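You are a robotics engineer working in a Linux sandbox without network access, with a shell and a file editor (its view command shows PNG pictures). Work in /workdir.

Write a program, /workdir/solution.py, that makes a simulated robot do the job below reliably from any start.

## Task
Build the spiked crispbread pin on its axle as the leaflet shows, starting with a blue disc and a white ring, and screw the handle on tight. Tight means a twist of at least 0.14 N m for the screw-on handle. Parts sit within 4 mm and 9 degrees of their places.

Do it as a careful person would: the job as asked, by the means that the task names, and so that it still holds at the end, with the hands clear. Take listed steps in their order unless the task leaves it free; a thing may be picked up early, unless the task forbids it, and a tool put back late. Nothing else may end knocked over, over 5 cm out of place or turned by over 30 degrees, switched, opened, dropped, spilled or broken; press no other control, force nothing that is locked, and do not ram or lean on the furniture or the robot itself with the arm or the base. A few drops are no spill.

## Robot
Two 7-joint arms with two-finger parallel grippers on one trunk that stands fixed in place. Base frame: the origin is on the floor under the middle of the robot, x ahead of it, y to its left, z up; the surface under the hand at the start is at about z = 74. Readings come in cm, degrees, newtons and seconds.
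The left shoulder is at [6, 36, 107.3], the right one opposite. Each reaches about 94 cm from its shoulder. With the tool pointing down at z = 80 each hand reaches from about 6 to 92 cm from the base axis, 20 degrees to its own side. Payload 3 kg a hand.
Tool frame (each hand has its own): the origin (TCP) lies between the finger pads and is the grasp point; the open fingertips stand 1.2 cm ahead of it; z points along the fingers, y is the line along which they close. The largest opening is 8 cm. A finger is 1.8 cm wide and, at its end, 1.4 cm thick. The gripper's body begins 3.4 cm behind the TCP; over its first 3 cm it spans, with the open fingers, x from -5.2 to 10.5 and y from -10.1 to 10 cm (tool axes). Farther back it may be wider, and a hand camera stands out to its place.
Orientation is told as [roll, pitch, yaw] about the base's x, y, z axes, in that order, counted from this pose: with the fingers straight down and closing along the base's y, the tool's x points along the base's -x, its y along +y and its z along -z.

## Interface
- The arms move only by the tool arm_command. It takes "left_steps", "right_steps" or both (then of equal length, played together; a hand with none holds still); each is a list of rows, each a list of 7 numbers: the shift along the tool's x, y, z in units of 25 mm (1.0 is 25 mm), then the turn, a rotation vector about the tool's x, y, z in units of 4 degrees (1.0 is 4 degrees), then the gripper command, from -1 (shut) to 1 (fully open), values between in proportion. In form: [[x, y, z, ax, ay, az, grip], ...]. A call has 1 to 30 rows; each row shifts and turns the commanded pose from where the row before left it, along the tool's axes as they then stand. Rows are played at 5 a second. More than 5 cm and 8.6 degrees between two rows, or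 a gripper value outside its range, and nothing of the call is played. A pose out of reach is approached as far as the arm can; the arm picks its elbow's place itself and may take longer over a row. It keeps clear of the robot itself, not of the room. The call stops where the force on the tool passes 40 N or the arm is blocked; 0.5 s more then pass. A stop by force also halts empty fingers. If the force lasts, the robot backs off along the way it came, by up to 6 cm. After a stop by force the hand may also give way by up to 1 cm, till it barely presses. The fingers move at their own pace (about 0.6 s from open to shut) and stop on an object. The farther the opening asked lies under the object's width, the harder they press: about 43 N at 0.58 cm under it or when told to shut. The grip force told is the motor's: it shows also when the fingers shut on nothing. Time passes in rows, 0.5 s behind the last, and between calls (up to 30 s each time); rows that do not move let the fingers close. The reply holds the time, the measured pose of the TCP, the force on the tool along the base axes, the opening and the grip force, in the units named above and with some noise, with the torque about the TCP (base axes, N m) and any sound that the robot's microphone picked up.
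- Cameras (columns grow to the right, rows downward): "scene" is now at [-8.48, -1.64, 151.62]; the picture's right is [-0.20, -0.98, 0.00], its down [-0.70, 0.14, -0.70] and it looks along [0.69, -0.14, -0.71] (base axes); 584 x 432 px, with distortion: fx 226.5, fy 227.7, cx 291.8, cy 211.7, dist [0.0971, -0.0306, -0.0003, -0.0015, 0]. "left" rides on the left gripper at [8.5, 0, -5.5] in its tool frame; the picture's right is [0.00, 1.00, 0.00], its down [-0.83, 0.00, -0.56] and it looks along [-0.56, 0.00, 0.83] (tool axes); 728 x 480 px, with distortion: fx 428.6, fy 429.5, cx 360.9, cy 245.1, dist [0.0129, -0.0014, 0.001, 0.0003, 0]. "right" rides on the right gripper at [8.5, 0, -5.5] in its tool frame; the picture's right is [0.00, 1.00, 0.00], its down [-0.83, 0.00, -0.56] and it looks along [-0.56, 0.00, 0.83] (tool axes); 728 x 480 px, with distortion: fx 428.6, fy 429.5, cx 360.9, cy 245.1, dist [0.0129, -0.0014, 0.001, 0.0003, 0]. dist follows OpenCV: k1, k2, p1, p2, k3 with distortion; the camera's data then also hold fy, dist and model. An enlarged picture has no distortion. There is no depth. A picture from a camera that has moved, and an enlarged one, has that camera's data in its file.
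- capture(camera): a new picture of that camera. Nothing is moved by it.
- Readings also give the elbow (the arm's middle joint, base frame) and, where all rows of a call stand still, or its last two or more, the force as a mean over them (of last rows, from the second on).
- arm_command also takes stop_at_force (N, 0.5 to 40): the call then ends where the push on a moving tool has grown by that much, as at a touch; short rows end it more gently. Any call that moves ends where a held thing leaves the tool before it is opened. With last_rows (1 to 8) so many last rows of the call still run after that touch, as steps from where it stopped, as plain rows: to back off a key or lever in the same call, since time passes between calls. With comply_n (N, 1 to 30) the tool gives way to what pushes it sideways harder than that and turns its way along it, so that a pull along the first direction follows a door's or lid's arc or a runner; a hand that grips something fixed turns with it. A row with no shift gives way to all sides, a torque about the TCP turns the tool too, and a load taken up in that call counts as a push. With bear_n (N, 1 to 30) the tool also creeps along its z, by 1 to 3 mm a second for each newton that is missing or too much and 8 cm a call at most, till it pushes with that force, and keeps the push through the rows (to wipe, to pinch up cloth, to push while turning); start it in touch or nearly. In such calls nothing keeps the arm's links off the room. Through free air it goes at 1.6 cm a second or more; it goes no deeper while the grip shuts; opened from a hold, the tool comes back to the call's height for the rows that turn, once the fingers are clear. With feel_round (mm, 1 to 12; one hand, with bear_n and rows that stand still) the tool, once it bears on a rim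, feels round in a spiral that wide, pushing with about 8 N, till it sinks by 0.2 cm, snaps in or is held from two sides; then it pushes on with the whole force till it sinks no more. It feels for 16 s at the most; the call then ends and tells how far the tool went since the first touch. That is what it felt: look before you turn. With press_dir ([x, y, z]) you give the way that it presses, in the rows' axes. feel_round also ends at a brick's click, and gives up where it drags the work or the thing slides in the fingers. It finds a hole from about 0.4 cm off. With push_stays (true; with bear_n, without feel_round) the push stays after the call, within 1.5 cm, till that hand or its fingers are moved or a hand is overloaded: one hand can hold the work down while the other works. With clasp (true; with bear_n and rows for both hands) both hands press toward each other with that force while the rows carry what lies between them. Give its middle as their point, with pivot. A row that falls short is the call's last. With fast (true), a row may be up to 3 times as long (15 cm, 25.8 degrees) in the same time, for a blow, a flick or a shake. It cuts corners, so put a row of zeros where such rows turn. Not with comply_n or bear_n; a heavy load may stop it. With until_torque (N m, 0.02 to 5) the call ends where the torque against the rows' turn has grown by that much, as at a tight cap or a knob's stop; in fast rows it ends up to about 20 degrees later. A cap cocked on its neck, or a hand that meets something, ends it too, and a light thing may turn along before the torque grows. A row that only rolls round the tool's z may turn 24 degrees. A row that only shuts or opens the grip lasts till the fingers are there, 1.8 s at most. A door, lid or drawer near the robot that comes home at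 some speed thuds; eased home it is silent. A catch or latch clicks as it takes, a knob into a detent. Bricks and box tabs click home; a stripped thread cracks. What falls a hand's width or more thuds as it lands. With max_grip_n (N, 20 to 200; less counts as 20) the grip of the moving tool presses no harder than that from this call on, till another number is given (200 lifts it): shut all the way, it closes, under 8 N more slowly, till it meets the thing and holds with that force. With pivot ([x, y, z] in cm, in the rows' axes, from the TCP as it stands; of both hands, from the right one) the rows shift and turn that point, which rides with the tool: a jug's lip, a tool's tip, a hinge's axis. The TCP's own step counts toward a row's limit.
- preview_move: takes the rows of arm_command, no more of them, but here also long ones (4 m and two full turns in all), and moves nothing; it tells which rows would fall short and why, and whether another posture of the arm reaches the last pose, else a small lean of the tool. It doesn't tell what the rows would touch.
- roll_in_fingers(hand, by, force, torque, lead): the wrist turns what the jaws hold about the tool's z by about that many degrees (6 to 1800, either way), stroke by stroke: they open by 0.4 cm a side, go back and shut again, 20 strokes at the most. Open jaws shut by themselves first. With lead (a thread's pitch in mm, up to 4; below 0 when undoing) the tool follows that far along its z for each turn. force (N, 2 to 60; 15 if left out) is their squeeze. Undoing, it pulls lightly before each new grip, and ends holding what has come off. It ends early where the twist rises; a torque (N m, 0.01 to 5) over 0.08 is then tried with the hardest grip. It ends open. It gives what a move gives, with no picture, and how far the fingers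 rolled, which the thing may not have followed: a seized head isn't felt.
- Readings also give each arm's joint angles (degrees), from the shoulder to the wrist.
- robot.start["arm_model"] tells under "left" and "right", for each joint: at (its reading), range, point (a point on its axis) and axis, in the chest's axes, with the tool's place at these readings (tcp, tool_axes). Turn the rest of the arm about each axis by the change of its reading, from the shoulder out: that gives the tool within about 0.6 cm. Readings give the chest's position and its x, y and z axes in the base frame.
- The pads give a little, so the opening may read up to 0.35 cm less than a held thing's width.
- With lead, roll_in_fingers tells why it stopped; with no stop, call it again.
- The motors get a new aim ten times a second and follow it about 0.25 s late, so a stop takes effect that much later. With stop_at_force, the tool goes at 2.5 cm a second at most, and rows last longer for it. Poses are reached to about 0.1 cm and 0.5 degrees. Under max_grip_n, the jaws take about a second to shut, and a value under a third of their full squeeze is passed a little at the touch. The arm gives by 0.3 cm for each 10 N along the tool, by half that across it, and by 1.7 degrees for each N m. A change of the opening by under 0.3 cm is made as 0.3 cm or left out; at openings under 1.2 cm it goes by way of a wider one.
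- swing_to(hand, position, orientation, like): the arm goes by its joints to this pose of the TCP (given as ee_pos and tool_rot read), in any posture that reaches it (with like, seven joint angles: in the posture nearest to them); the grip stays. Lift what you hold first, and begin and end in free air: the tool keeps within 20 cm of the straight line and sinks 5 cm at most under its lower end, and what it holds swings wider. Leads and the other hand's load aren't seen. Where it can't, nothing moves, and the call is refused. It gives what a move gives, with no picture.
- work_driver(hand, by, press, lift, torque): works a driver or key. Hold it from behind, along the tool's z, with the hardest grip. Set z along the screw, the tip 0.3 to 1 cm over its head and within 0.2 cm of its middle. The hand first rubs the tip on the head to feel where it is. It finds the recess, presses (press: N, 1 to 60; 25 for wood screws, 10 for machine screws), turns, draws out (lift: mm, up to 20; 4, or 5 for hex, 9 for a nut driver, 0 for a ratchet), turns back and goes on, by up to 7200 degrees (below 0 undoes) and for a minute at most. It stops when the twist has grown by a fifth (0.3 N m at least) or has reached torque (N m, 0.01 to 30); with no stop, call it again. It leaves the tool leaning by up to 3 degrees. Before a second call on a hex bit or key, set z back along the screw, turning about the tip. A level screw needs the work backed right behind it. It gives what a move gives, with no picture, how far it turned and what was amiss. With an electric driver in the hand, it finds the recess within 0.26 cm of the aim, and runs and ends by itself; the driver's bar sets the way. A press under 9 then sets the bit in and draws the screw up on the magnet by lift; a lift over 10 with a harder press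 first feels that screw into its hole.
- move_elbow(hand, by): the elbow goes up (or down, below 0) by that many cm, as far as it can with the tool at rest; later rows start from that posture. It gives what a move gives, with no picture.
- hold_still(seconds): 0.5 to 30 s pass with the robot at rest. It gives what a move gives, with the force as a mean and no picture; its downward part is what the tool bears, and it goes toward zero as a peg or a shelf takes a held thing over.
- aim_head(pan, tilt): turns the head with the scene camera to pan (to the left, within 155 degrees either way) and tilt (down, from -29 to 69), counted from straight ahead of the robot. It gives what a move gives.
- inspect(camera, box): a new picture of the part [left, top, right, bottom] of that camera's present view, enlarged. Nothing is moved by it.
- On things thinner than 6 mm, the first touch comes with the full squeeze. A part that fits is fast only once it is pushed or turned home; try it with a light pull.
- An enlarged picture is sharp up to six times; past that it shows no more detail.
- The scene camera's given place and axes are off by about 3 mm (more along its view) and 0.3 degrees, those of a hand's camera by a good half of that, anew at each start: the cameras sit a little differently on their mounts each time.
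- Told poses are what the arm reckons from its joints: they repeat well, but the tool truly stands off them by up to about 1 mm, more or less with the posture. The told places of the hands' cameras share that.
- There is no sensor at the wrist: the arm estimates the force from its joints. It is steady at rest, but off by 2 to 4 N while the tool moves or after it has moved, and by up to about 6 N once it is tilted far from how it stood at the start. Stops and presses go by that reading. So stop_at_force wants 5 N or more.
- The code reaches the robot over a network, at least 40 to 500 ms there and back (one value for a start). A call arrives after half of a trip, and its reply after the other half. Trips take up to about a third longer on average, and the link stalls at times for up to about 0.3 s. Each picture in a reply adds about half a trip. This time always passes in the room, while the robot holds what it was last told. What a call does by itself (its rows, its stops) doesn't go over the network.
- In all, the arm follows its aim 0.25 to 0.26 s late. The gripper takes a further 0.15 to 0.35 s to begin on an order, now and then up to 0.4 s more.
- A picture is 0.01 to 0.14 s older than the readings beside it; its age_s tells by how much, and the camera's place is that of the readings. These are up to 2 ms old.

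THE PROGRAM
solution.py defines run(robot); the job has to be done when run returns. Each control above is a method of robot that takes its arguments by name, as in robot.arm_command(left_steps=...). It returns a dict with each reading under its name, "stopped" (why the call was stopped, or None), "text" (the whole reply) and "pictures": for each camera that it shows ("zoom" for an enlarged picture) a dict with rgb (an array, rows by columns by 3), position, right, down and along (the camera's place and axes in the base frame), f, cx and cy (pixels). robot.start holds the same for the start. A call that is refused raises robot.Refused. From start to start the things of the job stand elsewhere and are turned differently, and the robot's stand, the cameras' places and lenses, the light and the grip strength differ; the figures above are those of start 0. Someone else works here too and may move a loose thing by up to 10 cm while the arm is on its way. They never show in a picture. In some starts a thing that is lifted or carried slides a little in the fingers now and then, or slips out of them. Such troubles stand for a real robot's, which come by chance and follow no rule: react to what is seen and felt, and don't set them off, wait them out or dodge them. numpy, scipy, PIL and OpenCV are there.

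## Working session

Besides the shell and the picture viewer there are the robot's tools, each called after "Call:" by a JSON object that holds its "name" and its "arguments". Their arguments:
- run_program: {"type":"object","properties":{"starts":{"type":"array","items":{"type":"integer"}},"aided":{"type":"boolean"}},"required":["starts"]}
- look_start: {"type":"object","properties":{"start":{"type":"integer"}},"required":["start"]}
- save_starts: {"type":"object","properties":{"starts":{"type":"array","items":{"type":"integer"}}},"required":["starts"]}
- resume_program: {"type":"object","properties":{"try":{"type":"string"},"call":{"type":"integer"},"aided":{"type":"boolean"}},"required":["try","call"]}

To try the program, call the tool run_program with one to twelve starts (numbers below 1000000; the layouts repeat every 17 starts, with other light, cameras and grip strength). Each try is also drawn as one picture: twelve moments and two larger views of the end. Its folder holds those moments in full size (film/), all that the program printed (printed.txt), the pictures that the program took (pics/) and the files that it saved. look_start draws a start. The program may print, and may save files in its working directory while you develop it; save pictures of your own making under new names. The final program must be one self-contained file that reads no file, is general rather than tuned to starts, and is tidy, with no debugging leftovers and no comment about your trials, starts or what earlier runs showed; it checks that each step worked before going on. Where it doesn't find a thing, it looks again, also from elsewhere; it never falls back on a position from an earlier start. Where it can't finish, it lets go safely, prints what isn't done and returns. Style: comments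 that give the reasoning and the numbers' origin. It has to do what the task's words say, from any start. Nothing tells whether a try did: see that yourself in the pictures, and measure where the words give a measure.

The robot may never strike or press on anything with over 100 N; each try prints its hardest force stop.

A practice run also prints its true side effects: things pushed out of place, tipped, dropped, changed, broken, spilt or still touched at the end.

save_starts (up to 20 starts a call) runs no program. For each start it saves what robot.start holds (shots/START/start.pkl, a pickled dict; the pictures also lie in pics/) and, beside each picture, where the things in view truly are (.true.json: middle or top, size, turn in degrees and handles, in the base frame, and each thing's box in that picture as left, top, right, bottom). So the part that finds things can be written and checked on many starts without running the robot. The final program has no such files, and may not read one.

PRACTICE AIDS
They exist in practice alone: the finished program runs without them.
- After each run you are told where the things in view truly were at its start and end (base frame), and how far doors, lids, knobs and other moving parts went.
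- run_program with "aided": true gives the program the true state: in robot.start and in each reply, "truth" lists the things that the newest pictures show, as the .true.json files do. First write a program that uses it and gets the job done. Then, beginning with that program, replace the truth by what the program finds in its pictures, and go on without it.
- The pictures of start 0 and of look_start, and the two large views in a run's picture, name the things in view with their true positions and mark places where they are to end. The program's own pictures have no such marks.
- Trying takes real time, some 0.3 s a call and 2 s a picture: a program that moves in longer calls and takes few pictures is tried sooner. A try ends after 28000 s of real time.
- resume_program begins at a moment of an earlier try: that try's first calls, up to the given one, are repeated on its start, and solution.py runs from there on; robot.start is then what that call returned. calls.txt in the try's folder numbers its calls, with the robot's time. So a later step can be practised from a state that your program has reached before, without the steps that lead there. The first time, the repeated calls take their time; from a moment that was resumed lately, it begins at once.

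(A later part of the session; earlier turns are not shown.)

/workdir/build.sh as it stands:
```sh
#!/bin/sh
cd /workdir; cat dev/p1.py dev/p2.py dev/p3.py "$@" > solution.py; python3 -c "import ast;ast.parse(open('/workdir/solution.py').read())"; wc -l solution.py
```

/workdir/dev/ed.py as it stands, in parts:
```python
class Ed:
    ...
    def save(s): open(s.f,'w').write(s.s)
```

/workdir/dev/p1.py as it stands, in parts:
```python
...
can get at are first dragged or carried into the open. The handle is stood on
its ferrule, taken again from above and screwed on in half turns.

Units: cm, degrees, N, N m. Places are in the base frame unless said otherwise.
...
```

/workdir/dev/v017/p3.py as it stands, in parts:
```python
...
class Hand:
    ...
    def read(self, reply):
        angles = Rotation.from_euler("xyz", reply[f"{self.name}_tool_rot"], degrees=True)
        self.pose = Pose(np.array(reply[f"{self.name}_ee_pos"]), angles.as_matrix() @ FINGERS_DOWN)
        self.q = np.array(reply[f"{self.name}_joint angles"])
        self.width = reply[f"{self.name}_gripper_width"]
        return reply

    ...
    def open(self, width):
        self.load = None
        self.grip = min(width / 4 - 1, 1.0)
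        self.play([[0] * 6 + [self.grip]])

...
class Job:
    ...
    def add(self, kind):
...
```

```bash
cd /workdir && python3 - <<'EOF'
p='dev/p1.py'
s=open(p).read()
old='''its ferrule, taken again from above and screwed on in half turns.
'''
new='''its ferrule, taken again from above and screwed on in half turns. Each step is
checked; a part that was moved or has slipped is looked for and taken anew.
'''
assert old in s
open(p,'w').write(s.replace(old,new))
EOF
./build.sh && mkdir -p dev/v020 && cp dev/p1.py dev/p2.py dev/p3.py dev/v020/ && cp solution.py dev/sol_020.py
awk 'length>120{print FILENAME": "FNR": "length}' solution.py
python3 -m pyflakes solution.py 2>&1 | head
python3 - <<'EOF'
import ast,re
src=open('/workdir/solution.py').read()
t=ast.parse(src)
names=set()
for n in ast.walk(t):
    if isinstance(n,(ast.FunctionDef,ast.ClassDef)): names.add(n.name)
for n in t.body:
    if isinstance(n,ast.Assign):
        for x in ast.walk(n.targets[0]):
            if isinstance(x,ast.Name): names.add(x.id)
print([n for n in names if len(re.findall(r'\b'+n+r'\b',src))<2])
EOF
grep -n -i "truth\|dbg\|open(\"\|start [0-9]\|trial\|pickle" solution.py; md5sum solution.py
```

```text
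1709 solution.py
python3.13: No module named pyflakes
['__add__', '__matmul__', '__call__', 'run']
7f0e6995648361cb93afb6390150bf32  solution.py
```

Call:
{"name": "run_program", "arguments": {"starts": [120,121,124,127,128,129,130,131,132,133,134,135]}}

```text
start 120: the program ran to its end; ended at 892 s after 468 calls; force stops 0; side effects: none; picture: runs/020_start120/film.png
truly, at the start (base frame, cm): end disc middle [75.8, -6.7, 74.4], turned 13.0 degrees; white spiked ring middle [43.3, -15.8, 74.5], turned -37.0 degrees; ring spacer middle [53.3, -14.7, 74.4], turned -148.0 degrees; green spiked ring middle [45.3, 4.3, 74.5], turned 129.0 degrees; ring spacer middle [72.6, -34.8, 74.4], turned -12.0 degrees; white spiked ring middle [41.9, -26.9, 74.5], turned -52.0 degrees; ring spacer middle [55.7, 2.0, 74.4], turned -62.0 degrees; green spiked ring middle [56.1, 12.7, 74.5], turned 151.0 degrees; ring spacer middle [50.4, -6.5, 74.4], turned -108.0 degrees; white spiked ring middle [58.2, -23.1, 74.5], turned -38.0 degrees; ring spacer middle [68.7, 28.1, 74.4], turned 120.0 degrees; green spiked ring middle [66.8, 18.3, 74.5], turned -102.0 degrees; end disc middle [61.0, -35.1, 74.4], turned 123.0 degrees; screw-on handle middle [61.2, -46.3, 75.5], turned -72.0 degrees; pin axle middle [62.0, -10.0, 85.4], turned -90.0 degrees
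truly, at the end (base frame, cm): end disc middle [62.0, -10.0, 94.1], turned 7.0 degrees; white spiked ring middle [62.0, -10.0, 87.2], turned -4.0 degrees; green spiked ring middle [62.0, -10.0, 85.2], turned 85.0 degrees; ring spacer middle [61.9, -10.0, 86.2], turned -16.0 degrees; white spiked ring middle [62.0, -10.0, 91.1], turned -5.0 degrees; green spiked ring middle [62.0, -10.0, 89.2], turned 175.0 degrees; ring spacer middle [62.0, -9.9, 84.2], turned -81.0 degrees; white spiked ring middle [62.0, -10.0, 83.2], turned -96.0 degrees; green spiked ring middle [62.0, -10.0, 93.1], turned -95.0 degrees; end disc middle [62.1, -10.0, 82.2], turned 90.0 degrees; screw-on handle middle [62.0, -10.0, 98.3], turned 3.0 degrees
Done: 13 parts are on the axle and the handle took a twist of 0.53 N m.

start 121: the program ran to its end; ended at 1086 s after 480 calls; force stops 0; side effects: none; picture: runs/020_start121/film.png
truly, at the start (base frame, cm): end disc middle [41.8, 10.9, 74.4], turned -128.0 degrees; white spiked ring middle [53.8, 10.5, 74.5], turned -162.0 degrees; ring spacer middle [68.8, -4.4, 74.4], turned 101.0 degrees; green spiked ring middle [56.6, 24.1, 74.5], turned 9.0 degrees; ring spacer middle [55.5, -27.0, 74.4], turned -2.0 degrees; white spiked ring middle [62.2, -42.1, 74.5], turned 6.0 degrees; ring spacer middle [69.8, 8.7, 74.4], turned -82.0 degrees; green spiked ring middle [63.4, -15.8, 74.5], turned 94.0 degrees; ring spacer middle [71.4, -18.6, 74.4], turned -12.0 degrees; white spiked ring middle [67.1, -28.1, 74.5], turned -148.0 degrees; ring spacer middle [61.8, 7.8, 74.4], turned -113.0 degrees; green spiked ring middle [45.8, 23.1, 74.5], turned 170.0 degrees; end disc middle [49.2, -14.3, 74.4], turned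 133.0 degrees; screw-on handle middle [72.4, -10.8, 75.5], turned 175.0 degrees; pin axle middle [57.0, -5.0, 85.4], turned -90.0 degrees; crispbread pin leaflet middle [88.6, -5.8, 87.3], turned -94.0 degrees
truly, at the end (base frame, cm): end disc middle [57.0, -4.9, 82.2], turned -131.0 degrees; white spiked ring middle [57.0, -5.0, 87.2], turned -92.0 degrees; green spiked ring middle [57.0, -5.0, 85.2], turned -2.0 degrees; white spiked ring middle [57.0, -5.0, 83.2], turned -3.0 degrees; green spiked ring middle [57.0, -5.0, 93.1], turned -93.0 degrees; ring spacer middle [56.9, -5.0, 90.2], turned 15.0 degrees; white spiked ring middle [57.0, -5.0, 91.1], turned -92.0 degrees; green spiked ring middle [57.0, -5.0, 89.2], turned 177.0 degrees; end disc middle [57.0, -5.0, 94.1], turned 114.0 degrees; screw-on handle middle [57.0, -5.0, 98.3], turned -16.0 degrees
Done: 13 parts are on the axle and the handle took a twist of 0.43 N m.

start 124: the program ran to its end; ended at 1120 s after 512 calls; force stops 0; side effects: none; picture: runs/020_start124/film.png
truly, at the start (base frame, cm): end disc middle [46.1, 5.6, 74.4], turned -75.0 degrees; white spiked ring middle [75.8, -30.3, 74.5], turned 123.0 degrees; ring spacer middle [69.7, -20.6, 74.4], turned -143.0 degrees; green spiked ring middle [54.3, -20.8, 74.5], turned 51.0 degrees; ring spacer middle [70.6, -46.5, 74.4], turned -44.0 degrees; white spiked ring middle [64.3, -34.1, 74.5], turned -31.0 degrees; ring spacer middle [62.2, 24.1, 74.4], turned -152.0 degrees; green spiked ring middle [55.0, 10.7, 74.5], turned 75.0 degrees; ring spacer middle [80.0, -10.5, 74.4], turned 140.0 degrees; white spiked ring middle [70.1, -10.3, 74.5], turned 59.0 degrees; ring spacer middle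 [34.6, 9.7, 74.4], turned 51.0 degrees; green spiked ring middle [68.0, 15.7, 74.5], turned -126.0 degrees; end disc middle [49.9, -38.3, 74.4], turned 152.0 degrees; screw-on handle middle [72.5, -1.0, 75.5], turned -136.0 degrees; pin axle middle [62.0, -10.0, 85.4], turned -90.0 degrees
truly, at the end (base frame, cm): end disc middle [62.1, -10.0, 82.2], turned -78.0 degrees; white spiked ring middle [62.0, -10.0, 87.2], turned 85.0 degrees; green spiked ring middle [62.0, -10.0, 89.2], turned 87.0 degrees; white spiked ring middle [62.0, -10.0, 83.2], turned -93.0 degrees; ring spacer middle [61.9, -10.0, 86.2], turned -160.0 degrees; green spiked ring middle [62.0, -10.0, 85.2], turned 88.0 degrees; white spiked ring middle [62.0, -10.0, 91.1], turned 87.0 degrees; ring spacer middle [62.0, -10.1, 84.2], turned 54.0 degrees; green spiked ring middle [62.0, -10.0, 93.1], turned 176.0 degrees; end disc middle [62.0, -10.1, 94.1], turned 147.0 degrees; screw-on handle middle [62.0, -10.0, 98.3], turned 4.0 degrees
Trying again: the green ring is no longer where it was seen.
Trying again: the green ring is no longer where it was seen.
Done: 13 parts are on the axle and the handle took a twist of 0.40 N m.

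start 127: the program ran to its end; ended at 997 s after 493 calls; force stops 0; side effects: none; picture: runs/020_start127/film.png
truly, at the start (base frame, cm): end disc middle [40.5, 20.0, 74.4], turned -95.0 degrees; white spiked ring middle [36.5, -2.4, 74.5], turned 121.0 degrees; ring spacer middle [81.3, 25.4, 74.4], turned -129.0 degrees; green spiked ring middle [57.7, 11.9, 74.5], turned 86.0 degrees; ring spacer middle [76.0, -18.0, 74.4], turned -103.0 degrees; white spiked ring middle [40.2, -20.4, 74.5], turned 163.0 degrees; ring spacer middle [73.6, 1.4, 74.4], turned -66.0 degrees; green spiked ring middle [79.0, 36.4, 74.5], turned -3.0 degrees; ring spacer middle [49.2, -8.9, 74.4], turned 62.0 degrees; white spiked ring middle [62.4, -15.1, 74.5], turned 35.0 degrees; ring spacer middle [74.0, 21.8, 74.4], turned 72.0 degrees; green spiked ring middle [66.6, 15.7, 74.5], turned 165.0 degrees; end disc middle [56.0, -26.8, 74.4], turned 170.0 degrees; screw-on handle middle [79.7, 14.0, 75.5], turned -46.0 degrees; pin axle middle [62.0, 0.0, 85.4], turned -90.0 degrees
truly, at the end (base frame, cm): end disc middle [62.0, 0.1, 94.1], turned -99.0 degrees; white spiked ring middle [62.0, 0.0, 87.2], turned 175.0 degrees; green spiked ring middle [62.0, 0.0, 85.2], turned 83.0 degrees; white spiked ring middle [62.0, 0.0, 91.1], turned 176.0 degrees; green spiked ring middle [62.0, 0.0, 89.2], turned -5.0 degrees; white spiked ring middle [62.0, 0.0, 83.2], turned 86.0 degrees; end disc middle [62.0, 0.0, 82.2], turned 165.0 degrees; screw-on handle middle [62.0, 0.0, 98.3], turned -15.0 degrees
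Trying again: the right hand didn't get through: stopped in row 14 (right hand): the held thing left the tool; the commanded pose is now the measured one.
Done: 13 parts are on the axle and the handle took a twist of 0.45 N m.

start 128: the program ran to its end; ended at 1074 s after 468 calls; force stops 0; side effects: none; picture: runs/020_start128/film.png
truly, at the start (base frame, cm): end disc middle [63.4, 7.8, 74.4], turned 109.0 degrees; white spiked ring middle [74.0, -25.8, 74.5], turned 145.0 degrees; ring spacer middle [73.9, -14.8, 74.4], turned 3.0 degrees; green spiked ring middle [44.9, -4.1, 74.5], turned -162.0 degrees; ring spacer middle [55.8, -17.6, 74.4], turned 126.0 degrees; white spiked ring middle [55.5, -38.4, 74.5], turned 39.0 degrees; ring spacer middle [69.0, 33.1, 74.4], turned -154.0 degrees; green spiked ring middle [73.6, 15.0, 74.5], turned 115.0 degrees; ring spacer middle [52.6, -28.8, 74.4], turned -86.0 degrees; white spiked ring middle [82.0, -36.0, 74.5], turned 84.0 degrees; ring spacer middle [60.8, 21.1, 74.4], turned -10.0 degrees; green spiked ring middle [47.9, 7.4, 74.5], turned 124.0 degrees; end disc middle [70.0, -37.3, 74.4], turned 123.0 degrees; screw-on handle middle [46.5, -15.4, 75.5], turned -46.0 degrees; pin axle middle [62.0, -10.0, 85.4], turned -90.0 degrees
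truly, at the end (base frame, cm): end disc middle [61.9, -10.1, 94.1], turned 106.0 degrees; white spiked ring middle [62.0, -10.0, 83.2], turned 174.0 degrees; green spiked ring middle [62.0, -10.0, 89.2], turned 176.0 degrees; white spiked ring middle [62.0, -10.0, 87.2], turned 86.0 degrees; green spiked ring middle [62.0, -10.0, 93.1], turned 86.0 degrees; ring spacer middle [62.1, -10.0, 84.2], turned -90.0 degrees; white spiked ring middle [62.0, -10.0, 91.1], turned 86.0 degrees; ring spacer middle [61.9, -10.1, 86.2], turned -16.0 degrees; green spiked ring middle [62.0, -10.0, 85.2], turned 86.0 degrees; end disc middle [62.0, -9.9, 82.2], turned 125.0 degrees; screw-on handle middle [62.0, -10.0, 98.3], turned 4.0 degrees
Trying again: the fingers didn't come down beside the disc.
Done: 13 parts are on the axle and the handle took a twist of 0.48 N m.

start 129: the program ran to its end; ended at 1099 s after 515 calls; force stops 0; side effects: none; picture: runs/020_start129/film.png
truly, at the start (base frame, cm): end disc middle [83.5, 33.1, 74.4], turned 78.0 degrees; white spiked ring middle [78.7, -15.7, 74.5], turned -80.0 degrees; ring spacer middle [74.1, 18.0, 74.4], turned 115.0 degrees; green spiked ring middle [48.5, -0.6, 74.5], turned -108.0 degrees; ring spacer middle [67.3, 12.8, 74.4], turned -90.0 degrees; white spiked ring middle [43.8, -10.9, 74.5], turned -58.0 degrees; ring spacer middle [48.5, 16.8, 74.4], turned 110.0 degrees; green spiked ring middle [56.9, 5.6, 74.5], turned 83.0 degrees; ring spacer middle [77.9, -30.5, 74.4], turned 2.0 degrees; white spiked ring middle [79.3, 8.0, 74.5], turned 162.0 degrees; ring spacer middle [68.8, 39.5, 74.4], turned 69.0 degrees; green spiked ring middle [73.0, 25.7, 74.5], turned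 92.0 degrees; end disc middle [67.8, -38.4, 74.4], turned 114.0 degrees; screw-on handle middle [80.2, -5.3, 75.5], turned 168.0 degrees; pin axle middle [67.0, 0.0, 85.4], turned -90.0 degrees; crispbread pin leaflet middle [97.4, -1.7, 87.3], turned -90.0 degrees
truly, at the end (base frame, cm): end disc middle [66.9, 0.0, 82.2], turned 71.0 degrees; white spiked ring middle [67.0, 0.0, 91.1], turned -95.0 degrees; green spiked ring middle [67.0, -0.1, 89.2], turned -95.0 degrees; white spiked ring middle [67.0, 0.0, 83.2], turned -4.0 degrees; white spiked ring middle [67.0, 0.0, 87.2], turned 175.0 degrees; green spiked ring middle [67.0, -0.1, 85.2], turned 86.0 degrees; end disc middle [66.9, -0.2, 94.1], turned 109.0 degrees; screw-on handle middle [67.0, 0.0, 98.3], turned 163.0 degrees
Trying again: the fingertip didn't meet the handle.
Trying again: the handle lies differently than planned.
Done: 13 parts are on the axle and the handle took a twist of 0.63 N m.

start 130: the program ran to its end; ended at 948 s after 474 calls; force stops 0; side effects: none; picture: runs/020_start130/film.png
truly, at the start (base frame, cm): end disc middle [81.5, 15.8, 74.4], turned -7.0 degrees; white spiked ring middle [54.6, 0.1, 74.5], turned -107.0 degrees; ring spacer middle [77.4, 24.8, 74.4], turned 158.0 degrees; green spiked ring middle [54.5, 29.0, 74.5], turned 175.0 degrees; ring spacer middle [72.4, -19.4, 74.4], turned 115.0 degrees; white spiked ring middle [77.8, -27.5, 74.5], turned -86.0 degrees; ring spacer middle [83.4, 37.6, 74.4], turned -65.0 degrees; green spiked ring middle [83.0, -10.6, 74.5], turned 128.0 degrees; ring spacer middle [57.0, -24.6, 74.4], turned 15.0 degrees; white spiked ring middle [72.9, -10.1, 74.5], turned -121.0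 degrees; ring spacer middle [62.6, 3.2, 74.4], turned -65.0 degrees; green spiked ring middle [85.6, 25.4, 74.5], turned -44.0 degrees; end disc middle [75.5, -36.2, 74.4], turned 53.0 degrees; screw-on handle middle [87.2, -29.6, 75.5], turned 63.0 degrees; pin axle middle [72.0, 0.0, 85.4], turned -90.0 degrees
truly, at the end (base frame, cm): end disc middle [72.0, 0.0, 82.2], turned -10.0 degrees; white spiked ring middle [72.0, 0.0, 83.2], turned -95.0 degrees; green spiked ring middle [72.0, 0.0, 85.2], turned 177.0 degrees; white spiked ring middle [72.0, 0.0, 87.2], turned -92.0 degrees; green spiked ring middle [72.0, 0.0, 89.2], turned 177.0 degrees; white spiked ring middle [72.0, 0.0, 91.1], turned 177.0 degrees; end disc middle [72.0, 0.0, 94.1], turned 49.0 degrees; screw-on handle middle [72.0, 0.0, 98.3], turned 161.0 degrees
Done: 13 parts are on the axle and the handle took a twist of 0.53 N m.

start 131: the program ran to its end; ended at 1151 s after 536 calls; force stops 0; side effects: none; picture: runs/020_start131/film.png
truly, at the start (base frame, cm): end disc middle [65.7, 28.5, 74.4], turned 153.0 degrees; white spiked ring middle [38.1, -14.2, 74.5], turned 174.0 degrees; ring spacer middle [54.4, 7.0, 74.4], turned -90.0 degrees; green spiked ring middle [71.0, 11.5, 74.5], turned 101.0 degrees; ring spacer middle [72.4, 3.6, 74.4], turned -136.0 degrees; white spiked ring middle [72.3, -35.2, 74.5], turned 78.0 degrees; ring spacer middle [57.4, -22.2, 74.4], turned -146.0 degrees; green spiked ring middle [43.9, -3.9, 74.5], turned 1.0 degrees; ring spacer middle [49.9, -38.3, 74.4], turned 29.0 degrees; white spiked ring middle [33.2, -24.7, 74.5], turned -149.0 degrees; ring spacer middle [73.7, -12.9, 74.4], turned -178.0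 degrees; green spiked ring middle [69.1, -4.8, 74.5], turned 80.0 degrees; end disc middle [49.1, -23.8, 74.4], turned 146.0 degrees; screw-on handle middle [67.2, -18.4, 75.5], turned 7.0 degrees; pin axle middle [57.0, -10.0, 85.4], turned -90.0 degrees
truly, at the end (base frame, cm): end disc middle [57.0, -10.0, 82.2], turned 149.0 degrees; white spiked ring middle [57.0, -10.0, 83.2], turned 176.0 degrees; green spiked ring middle [57.0, -10.0, 93.1], turned 86.0 degrees; white spiked ring middle [57.0, -10.0, 91.1], turned 87.0 degrees; green spiked ring middle [57.0, -10.0, 85.2], turned -4.0 degrees; white spiked ring middle [57.0, -10.0, 87.2], turned 176.0 degrees; green spiked ring middle [57.0, -10.0, 89.2], turned 86.0 degrees; end disc middle [57.0, -10.0, 94.1], turned 128.0 degrees; screw-on handle middle [57.0, -10.0, 98.3], turned 0.0 degrees
Done: 13 parts are on the axle and the handle took a twist of 0.40 N m.

start 132: the program ran to its end; ended at 964 s after 447 calls; force stops 0; side effects: none; picture: runs/020_start132/film.png
truly, at the start (base frame, cm): end disc middle [63.6, 38.7, 74.4], turned -164.0 degrees; white spiked ring middle [42.4, -8.7, 74.5], turned 20.0 degrees; ring spacer middle [70.2, -2.6, 74.4], turned -122.0 degrees; green spiked ring middle [49.7, 38.4, 74.5], turned 165.0 degrees; ring spacer middle [77.4, -4.4, 74.4], turned -150.0 degrees; white spiked ring middle [47.3, -18.7, 74.5], turned -146.0 degrees; ring spacer middle [47.8, 21.8, 74.4], turned 122.0 degrees; green spiked ring middle [53.4, -1.7, 74.5], turned -98.0 degrees; ring spacer middle [73.5, -20.9, 74.4], turned -50.0 degrees; white spiked ring middle [44.8, 11.0, 74.5], turned -118.0 degrees; ring spacer middle [57.5, 19.6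, 74.4], turned 17.0 degrees; green spiked ring middle [70.5, 17.6, 74.5], turned -130.0 degrees; end disc middle [63.0, -16.1, 74.4], turned 155.0 degrees; screw-on handle middle [72.7, -12.2, 75.5], turned -178.0 degrees; pin axle middle [62.0, 5.0, 85.4], turned -90.0 degrees; crispbread pin leaflet middle [94.0, 7.5, 87.3], turned -83.0 degrees
truly, at the end (base frame, cm): end disc middle [62.0, 5.0, 94.1], turned -168.0 degrees; white spiked ring middle [62.0, 5.0, 87.2], turned -3.0 degrees; green spiked ring middle [62.0, 5.0, 85.2], turned 176.0 degrees; white spiked ring middle [62.0, 5.0, 91.1], turned -93.0 degrees; green spiked ring middle [62.0, 5.0, 93.1], turned -94.0 degrees; white spiked ring middle [62.0, 5.0, 83.2], turned -92.0 degrees; green spiked ring middle [62.0, 5.0, 89.2], turned 177.0 degrees; end disc middle [61.9, 4.9, 82.2], turned 153.0 degrees; screw-on handle middle [62.0, 5.0, 98.3], turned -11.0 degrees
Trying again: the left hand didn't get through: stopped in row 13 (left hand): the held thing left the tool; the commanded pose is now the measured one.
Done: 13 parts are on the axle and the handle took a twist of 0.50 N m.

start 133: the program ran to its end; ended at 966 s after 486 calls; force stops 0; side effects: none; picture: runs/020_start133/film.png
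truly, at the start (base frame, cm): end disc middle [66.9, 13.8, 74.4], turned -162.0 degrees; white spiked ring middle [46.7, -20.9, 74.5], turned 174.0 degrees; ring spacer middle [46.5, 2.0, 74.4], turned 85.0 degrees; green spiked ring middle [76.4, 13.0, 74.5], turned -136.0 degrees; ring spacer middle [81.1, -6.6, 74.4], turned -111.0 degrees; white spiked ring middle [63.0, -13.0, 74.5], turned -106.0 degrees; ring spacer middle [54.6, 7.4, 74.4], turned 144.0 degrees; green spiked ring middle [38.9, 26.6, 74.5], turned 150.0 degrees; ring spacer middle [61.1, -21.1, 74.4], turned 54.0 degrees; white spiked ring middle [71.4, -2.8, 74.5], turned -159.0 degrees; ring spacer middle [48.1, 11.9, 74.4], turned -101.0 degrees; green spiked ring middle [73.4, 37.2, 74.5], turned -6.0 degrees; end disc middle [50.7, -35.9, 74.4], turned 36.0 degrees; screw-on handle middle [71.6, -25.9, 75.5], turned 8.0 degrees; pin axle middle [62.0, 0.0, 85.4], turned -90.0 degrees; crispbread pin leaflet middle [96.0, -0.1, 87.3], turned -91.0 degrees
truly, at the end (base frame, cm): end disc middle [62.0, 0.0, 94.1], turned 166.0 degrees; white spiked ring middle [62.0, 0.0, 87.2], turned 177.0 degrees; green spiked ring middle [62.0, 0.0, 89.2], turned 178.0 degrees; white spiked ring middle [62.0, 0.0, 83.2], turned -179.0 degrees; green spiked ring middle [62.0, 0.0, 93.1], turned 177.0 degrees; white spiked ring middle [62.0, 0.0, 91.1], turned 177.0 degrees; green spiked ring middle [62.0, 0.0, 85.2], turned -5.0 degrees; end disc middle [62.0, 0.0, 82.2], turned 60.0 degrees; screw-on handle middle [62.0, 0.0, 98.3], turned 10.0 degrees
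Done: 13 parts are on the axle and the handle took a twist of 0.42 N m.

start 134: the program ran to its end; ended at 1167 s after 505 calls; force stops 0; side effects: none; picture: runs/020_start134/film.png
truly, at the start (base frame, cm): end disc middle [58.7, 19.8, 74.4], turned 31.0 degrees; white spiked ring middle [46.2, -43.7, 74.5], turned 113.0 degrees; ring spacer middle [79.3, -8.9, 74.4], turned -22.0 degrees; green spiked ring middle [39.3, 6.4, 74.5], turned -94.0 degrees; ring spacer middle [58.2, -40.7, 74.4], turned 114.0 degrees; white spiked ring middle [44.7, -15.4, 74.5], turned 84.0 degrees; ring spacer middle [53.3, 2.3, 74.4], turned 140.0 degrees; green spiked ring middle [71.5, 17.9, 74.5], turned 137.0 degrees; ring spacer middle [78.3, -34.8, 74.4], turned 26.0 degrees; white spiked ring middle [65.8, -28.6, 74.5], turned 14.0 degrees; ring spacer middle [64.5, 8.9, 74.4], turned 105.0 degrees; green spiked ring middle [74.7, -15.6, 74.5], turned -1.0 degrees; end disc middle [40.0, -32.6, 74.4], turned -150.0 degrees; screw-on handle middle [69.6, -4.2, 75.5], turned -29.0 degrees; pin axle middle [62.0, -10.0, 85.4], turned -90.0 degrees
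truly, at the end (base frame, cm): end disc middle [61.9, -9.9, 82.2], turned 28.0 degrees; white spiked ring middle [62.0, -10.0, 91.1], turned 87.0 degrees; green spiked ring middle [62.0, -9.9, 89.2], turned -94.0 degrees; white spiked ring middle [62.0, -9.9, 83.2], turned 87.0 degrees; ring spacer middle [62.0, -10.0, 84.2], turned 132.0 degrees; green spiked ring middle [62.0, -10.0, 85.2], turned 180.0 degrees; white spiked ring middle [62.0, -10.0, 87.2], turned -2.0 degrees; ring spacer middle [62.0, -10.0, 86.2], turned 103.0 degrees; green spiked ring middle [62.0, -10.0, 93.1], turned -3.0 degrees; end disc middle [62.1, -10.0, 94.1], turned -153.0 degrees; screw-on handle middle [62.0, -10.0, 98.3], turned 3.0 degrees
Trying again: the right hand didn't get through: stopped in row 7 (right hand): the held thing left the tool; the commanded pose is now the measured one.
Done: 13 parts are on the axle and the handle took a twist of 0.56 N m.

start 135: the program ran to its end; ended at 1250 s after 532 calls; force stops 0; side effects: none; picture: runs/020_start135/film.png
truly, at the start (base frame, cm): end disc middle [67.8, 29.5, 74.4], turned 75.0 degrees; white spiked ring middle [68.5, 12.4, 74.5], turned -48.0 degrees; ring spacer middle [78.1, 19.8, 74.4], turned -103.0 degrees; green spiked ring middle [51.5, 17.8, 74.5], turned -173.0 degrees; ring spacer middle [83.7, 7.2, 74.4], turned -111.0 degrees; white spiked ring middle [63.9, -25.3, 74.5], turned 96.0 degrees; ring spacer middle [85.6, 33.0, 74.4], turned 30.0 degrees; green spiked ring middle [86.7, -1.0, 74.5], turned -173.0 degrees; ring spacer middle [77.1, -26.4, 74.4], turned -142.0 degrees; white spiked ring middle [53.1, 8.8, 74.5], turned -13.0 degrees; ring spacer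 middle [76.3, 36.7, 74.4], turned -9.0 degrees; green spiked ring middle [86.0, 20.8, 74.5], turned 51.0 degrees; end disc middle [59.0, -1.1, 74.4], turned -39.0 degrees; screw-on handle middle [82.0, -14.9, 75.5], turned -164.0 degrees; pin axle middle [72.0, 0.0, 85.4], turned -90.0 degrees
truly, at the end (base frame, cm): end disc middle [72.0, 0.0, 94.1], turned 72.0 degrees; white spiked ring middle [72.0, 0.0, 91.1], turned -3.0 degrees; green spiked ring middle [72.0, 0.0, 85.2], turned 175.0 degrees; white spiked ring middle [72.0, 0.0, 83.2], turned 86.0 degrees; green spiked ring middle [72.0, 0.0, 93.1], turned 87.0 degrees; white spiked ring middle [72.0, 0.0, 87.2], turned -3.0 degrees; green spiked ring middle [72.0, 0.0, 89.2], turned -3.0 degrees; end disc middle [72.1, -0.1, 82.2], turned -41.0 degrees; screw-on handle middle [72.0, 0.0, 98.3], turned -19.0 degrees
Trying again: the fingertip didn't meet the spacer.
Trying again: the right hand didn't get through: stopped in row 13 (right hand): the held thing left the tool; the commanded pose is now the measured one.
Trying again: the left hand didn't get through: stopped in row 10 (left hand): the held thing left the tool; the commanded pose is now the measured one.
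Done: 13 parts are on the axle and the handle took a twist of 0.53 N m.
```

```bash
cd /workdir && md5sum solution.py dev/sol_020.py && ls runs/020_start135 runs/020_start135/film && for d in runs/020_*; do echo "$d: left-tool $(grep -c 'left the tool' $d/printed.txt) retries $(grep -c 'Trying again' $d/printed.txt) thud $(grep -ci 'thud' $d/calls.txt)"; done; head -5 runs/020_start135/calls.txt | cut -c1-300; python3 -c "
from PIL import Image
print(Image.open('/workdir/runs/020_start135/film.png').size)"
```

```text
7f0e6995648361cb93afb6390150bf32  solution.py
7f0e6995648361cb93afb6390150bf32  dev/sol_020.py
runs/020_start135:
calls.txt
film
film.png
pics
printed.txt
solution.py

runs/020_start135/film:
00_0s.png
01_69s.png
02_113s.png
03_177s.png
04_236s.png
05_305s.png
06_430s.png
07_536s.png
08_663s.png
09_818s.png
10_1124s.png
11_1250s.png
runs/020_start120: left-tool 0 retries 0 thud 0
runs/020_start121: left-tool 0 retries 0 thud 0
runs/020_start124: left-tool 0 retries 2 thud 0
runs/020_start127: left-tool 1 retries 1 thud 0
runs/020_start128: left-tool 0 retries 1 thud 0
runs/020_start129: left-tool 0 retries 2 thud 0
runs/020_start130: left-tool 0 retries 0 thud 0
runs/020_start131: left-tool 0 retries 0 thud 0
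runs/020_start132: left-tool 1 retries 1 thud 0
runs/020_start133: left-tool 0 retries 0 thud 0
runs/020_start134: left-tool 1 retries 1 thud 0
runs/020_start135: left-tool 2 retries 3 thud 0
1 1.6 s swing_to
2 2.0 s capture
3 3.9 s swing_to
4 4.2 s capture
5 6.0 s swing_to
(1280, 1000)
```

View /workdir/runs/020_start135/film.png

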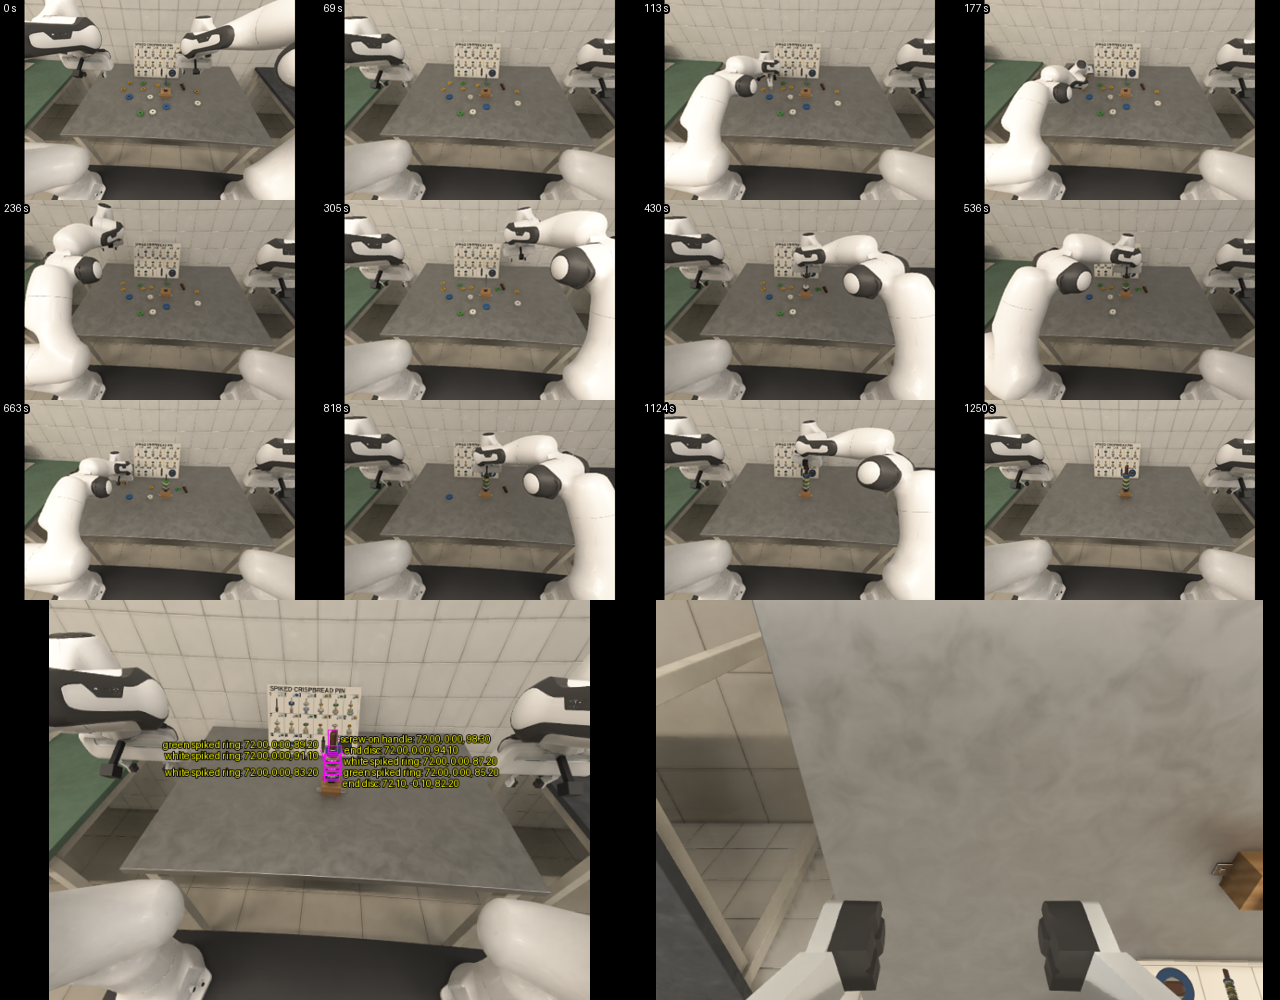

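```bash
cd /workdir && for d in runs/020_*; do cmp -s $d/solution.py solution.py || echo "differs $d"; echo "$d: $(cut -d' ' -f4- $d/calls.txt | sed 's/[0-9.]\+/N/g' | sort | uniq -c | sort -rn | awk '{$1=$1};1' | cut -c1-90 | tr '\n' ';')"; done; python3 - <<'EOF'
from PIL import Image, ImageDraw
import glob
tiles=[]
for d in sorted(glob.glob('/workdir/runs/020_*')):
    im=Image.open(sorted(glob.glob(d+'/film/*.png'))[-1]).convert('RGB')
    w,h=im.size
    im=im.crop((int(w*.15),int(h*.1),int(w*.85),int(h*.8))).resize((460,340),Image.LANCZOS)
    ImageDraw.Draw(im).text((4,4),d[-8:],fill=(255,0,0)); tiles.append(im)
M=Image.new('RGB',(460*4,340*3))
for i,t in enumerate(tiles): M.paste(t,(i%4*460,i//4*340))
M.save('/workdir/dev/end020.png')
EOF
```

```text
runs/020_start120: 339 arm_command;70 capture;49 swing_to;10 hold_still;
runs/020_start121: 344 arm_command;73 capture;53 swing_to;10 hold_still;
runs/020_start124: 359 arm_command;83 capture;60 swing_to;10 hold_still;
runs/020_start127: 340 arm_command;82 capture;61 swing_to;10 hold_still;
runs/020_start128: 334 arm_command;74 capture;50 swing_to;10 hold_still;
runs/020_start129: 369 arm_command;80 capture;56 swing_to;10 hold_still;
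runs/020_start130: 339 arm_command;75 capture;50 swing_to;10 hold_still;
runs/020_start131: 386 arm_command;83 capture;57 swing_to;10 hold_still;
runs/020_start132: 319 arm_command;70 capture;48 swing_to;10 hold_still;
runs/020_start133: 340 arm_command;77 capture;59 swing_to;10 hold_still;
runs/020_start134: 357 arm_command;82 capture;56 swing_to;10 hold_still;
runs/020_start135: 376 arm_command;89 capture;57 swing_to;10 hold_still;
```

View /workdir/dev/end020.png

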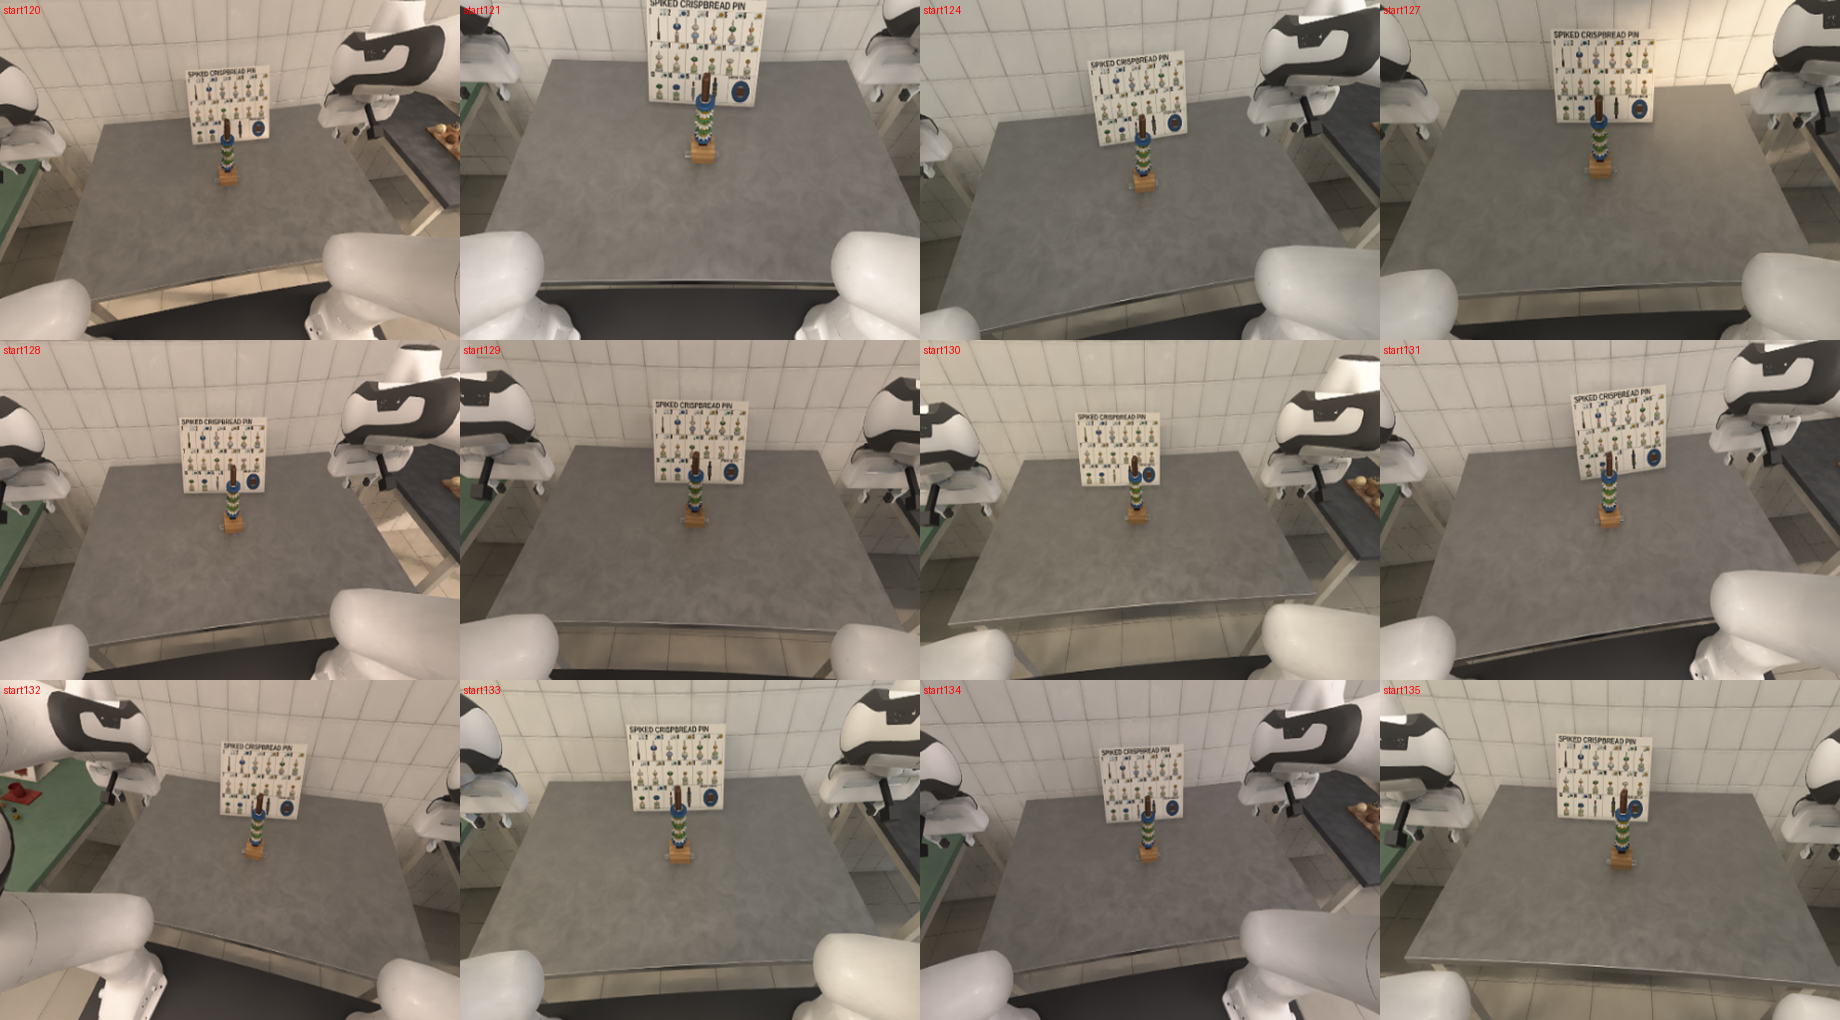

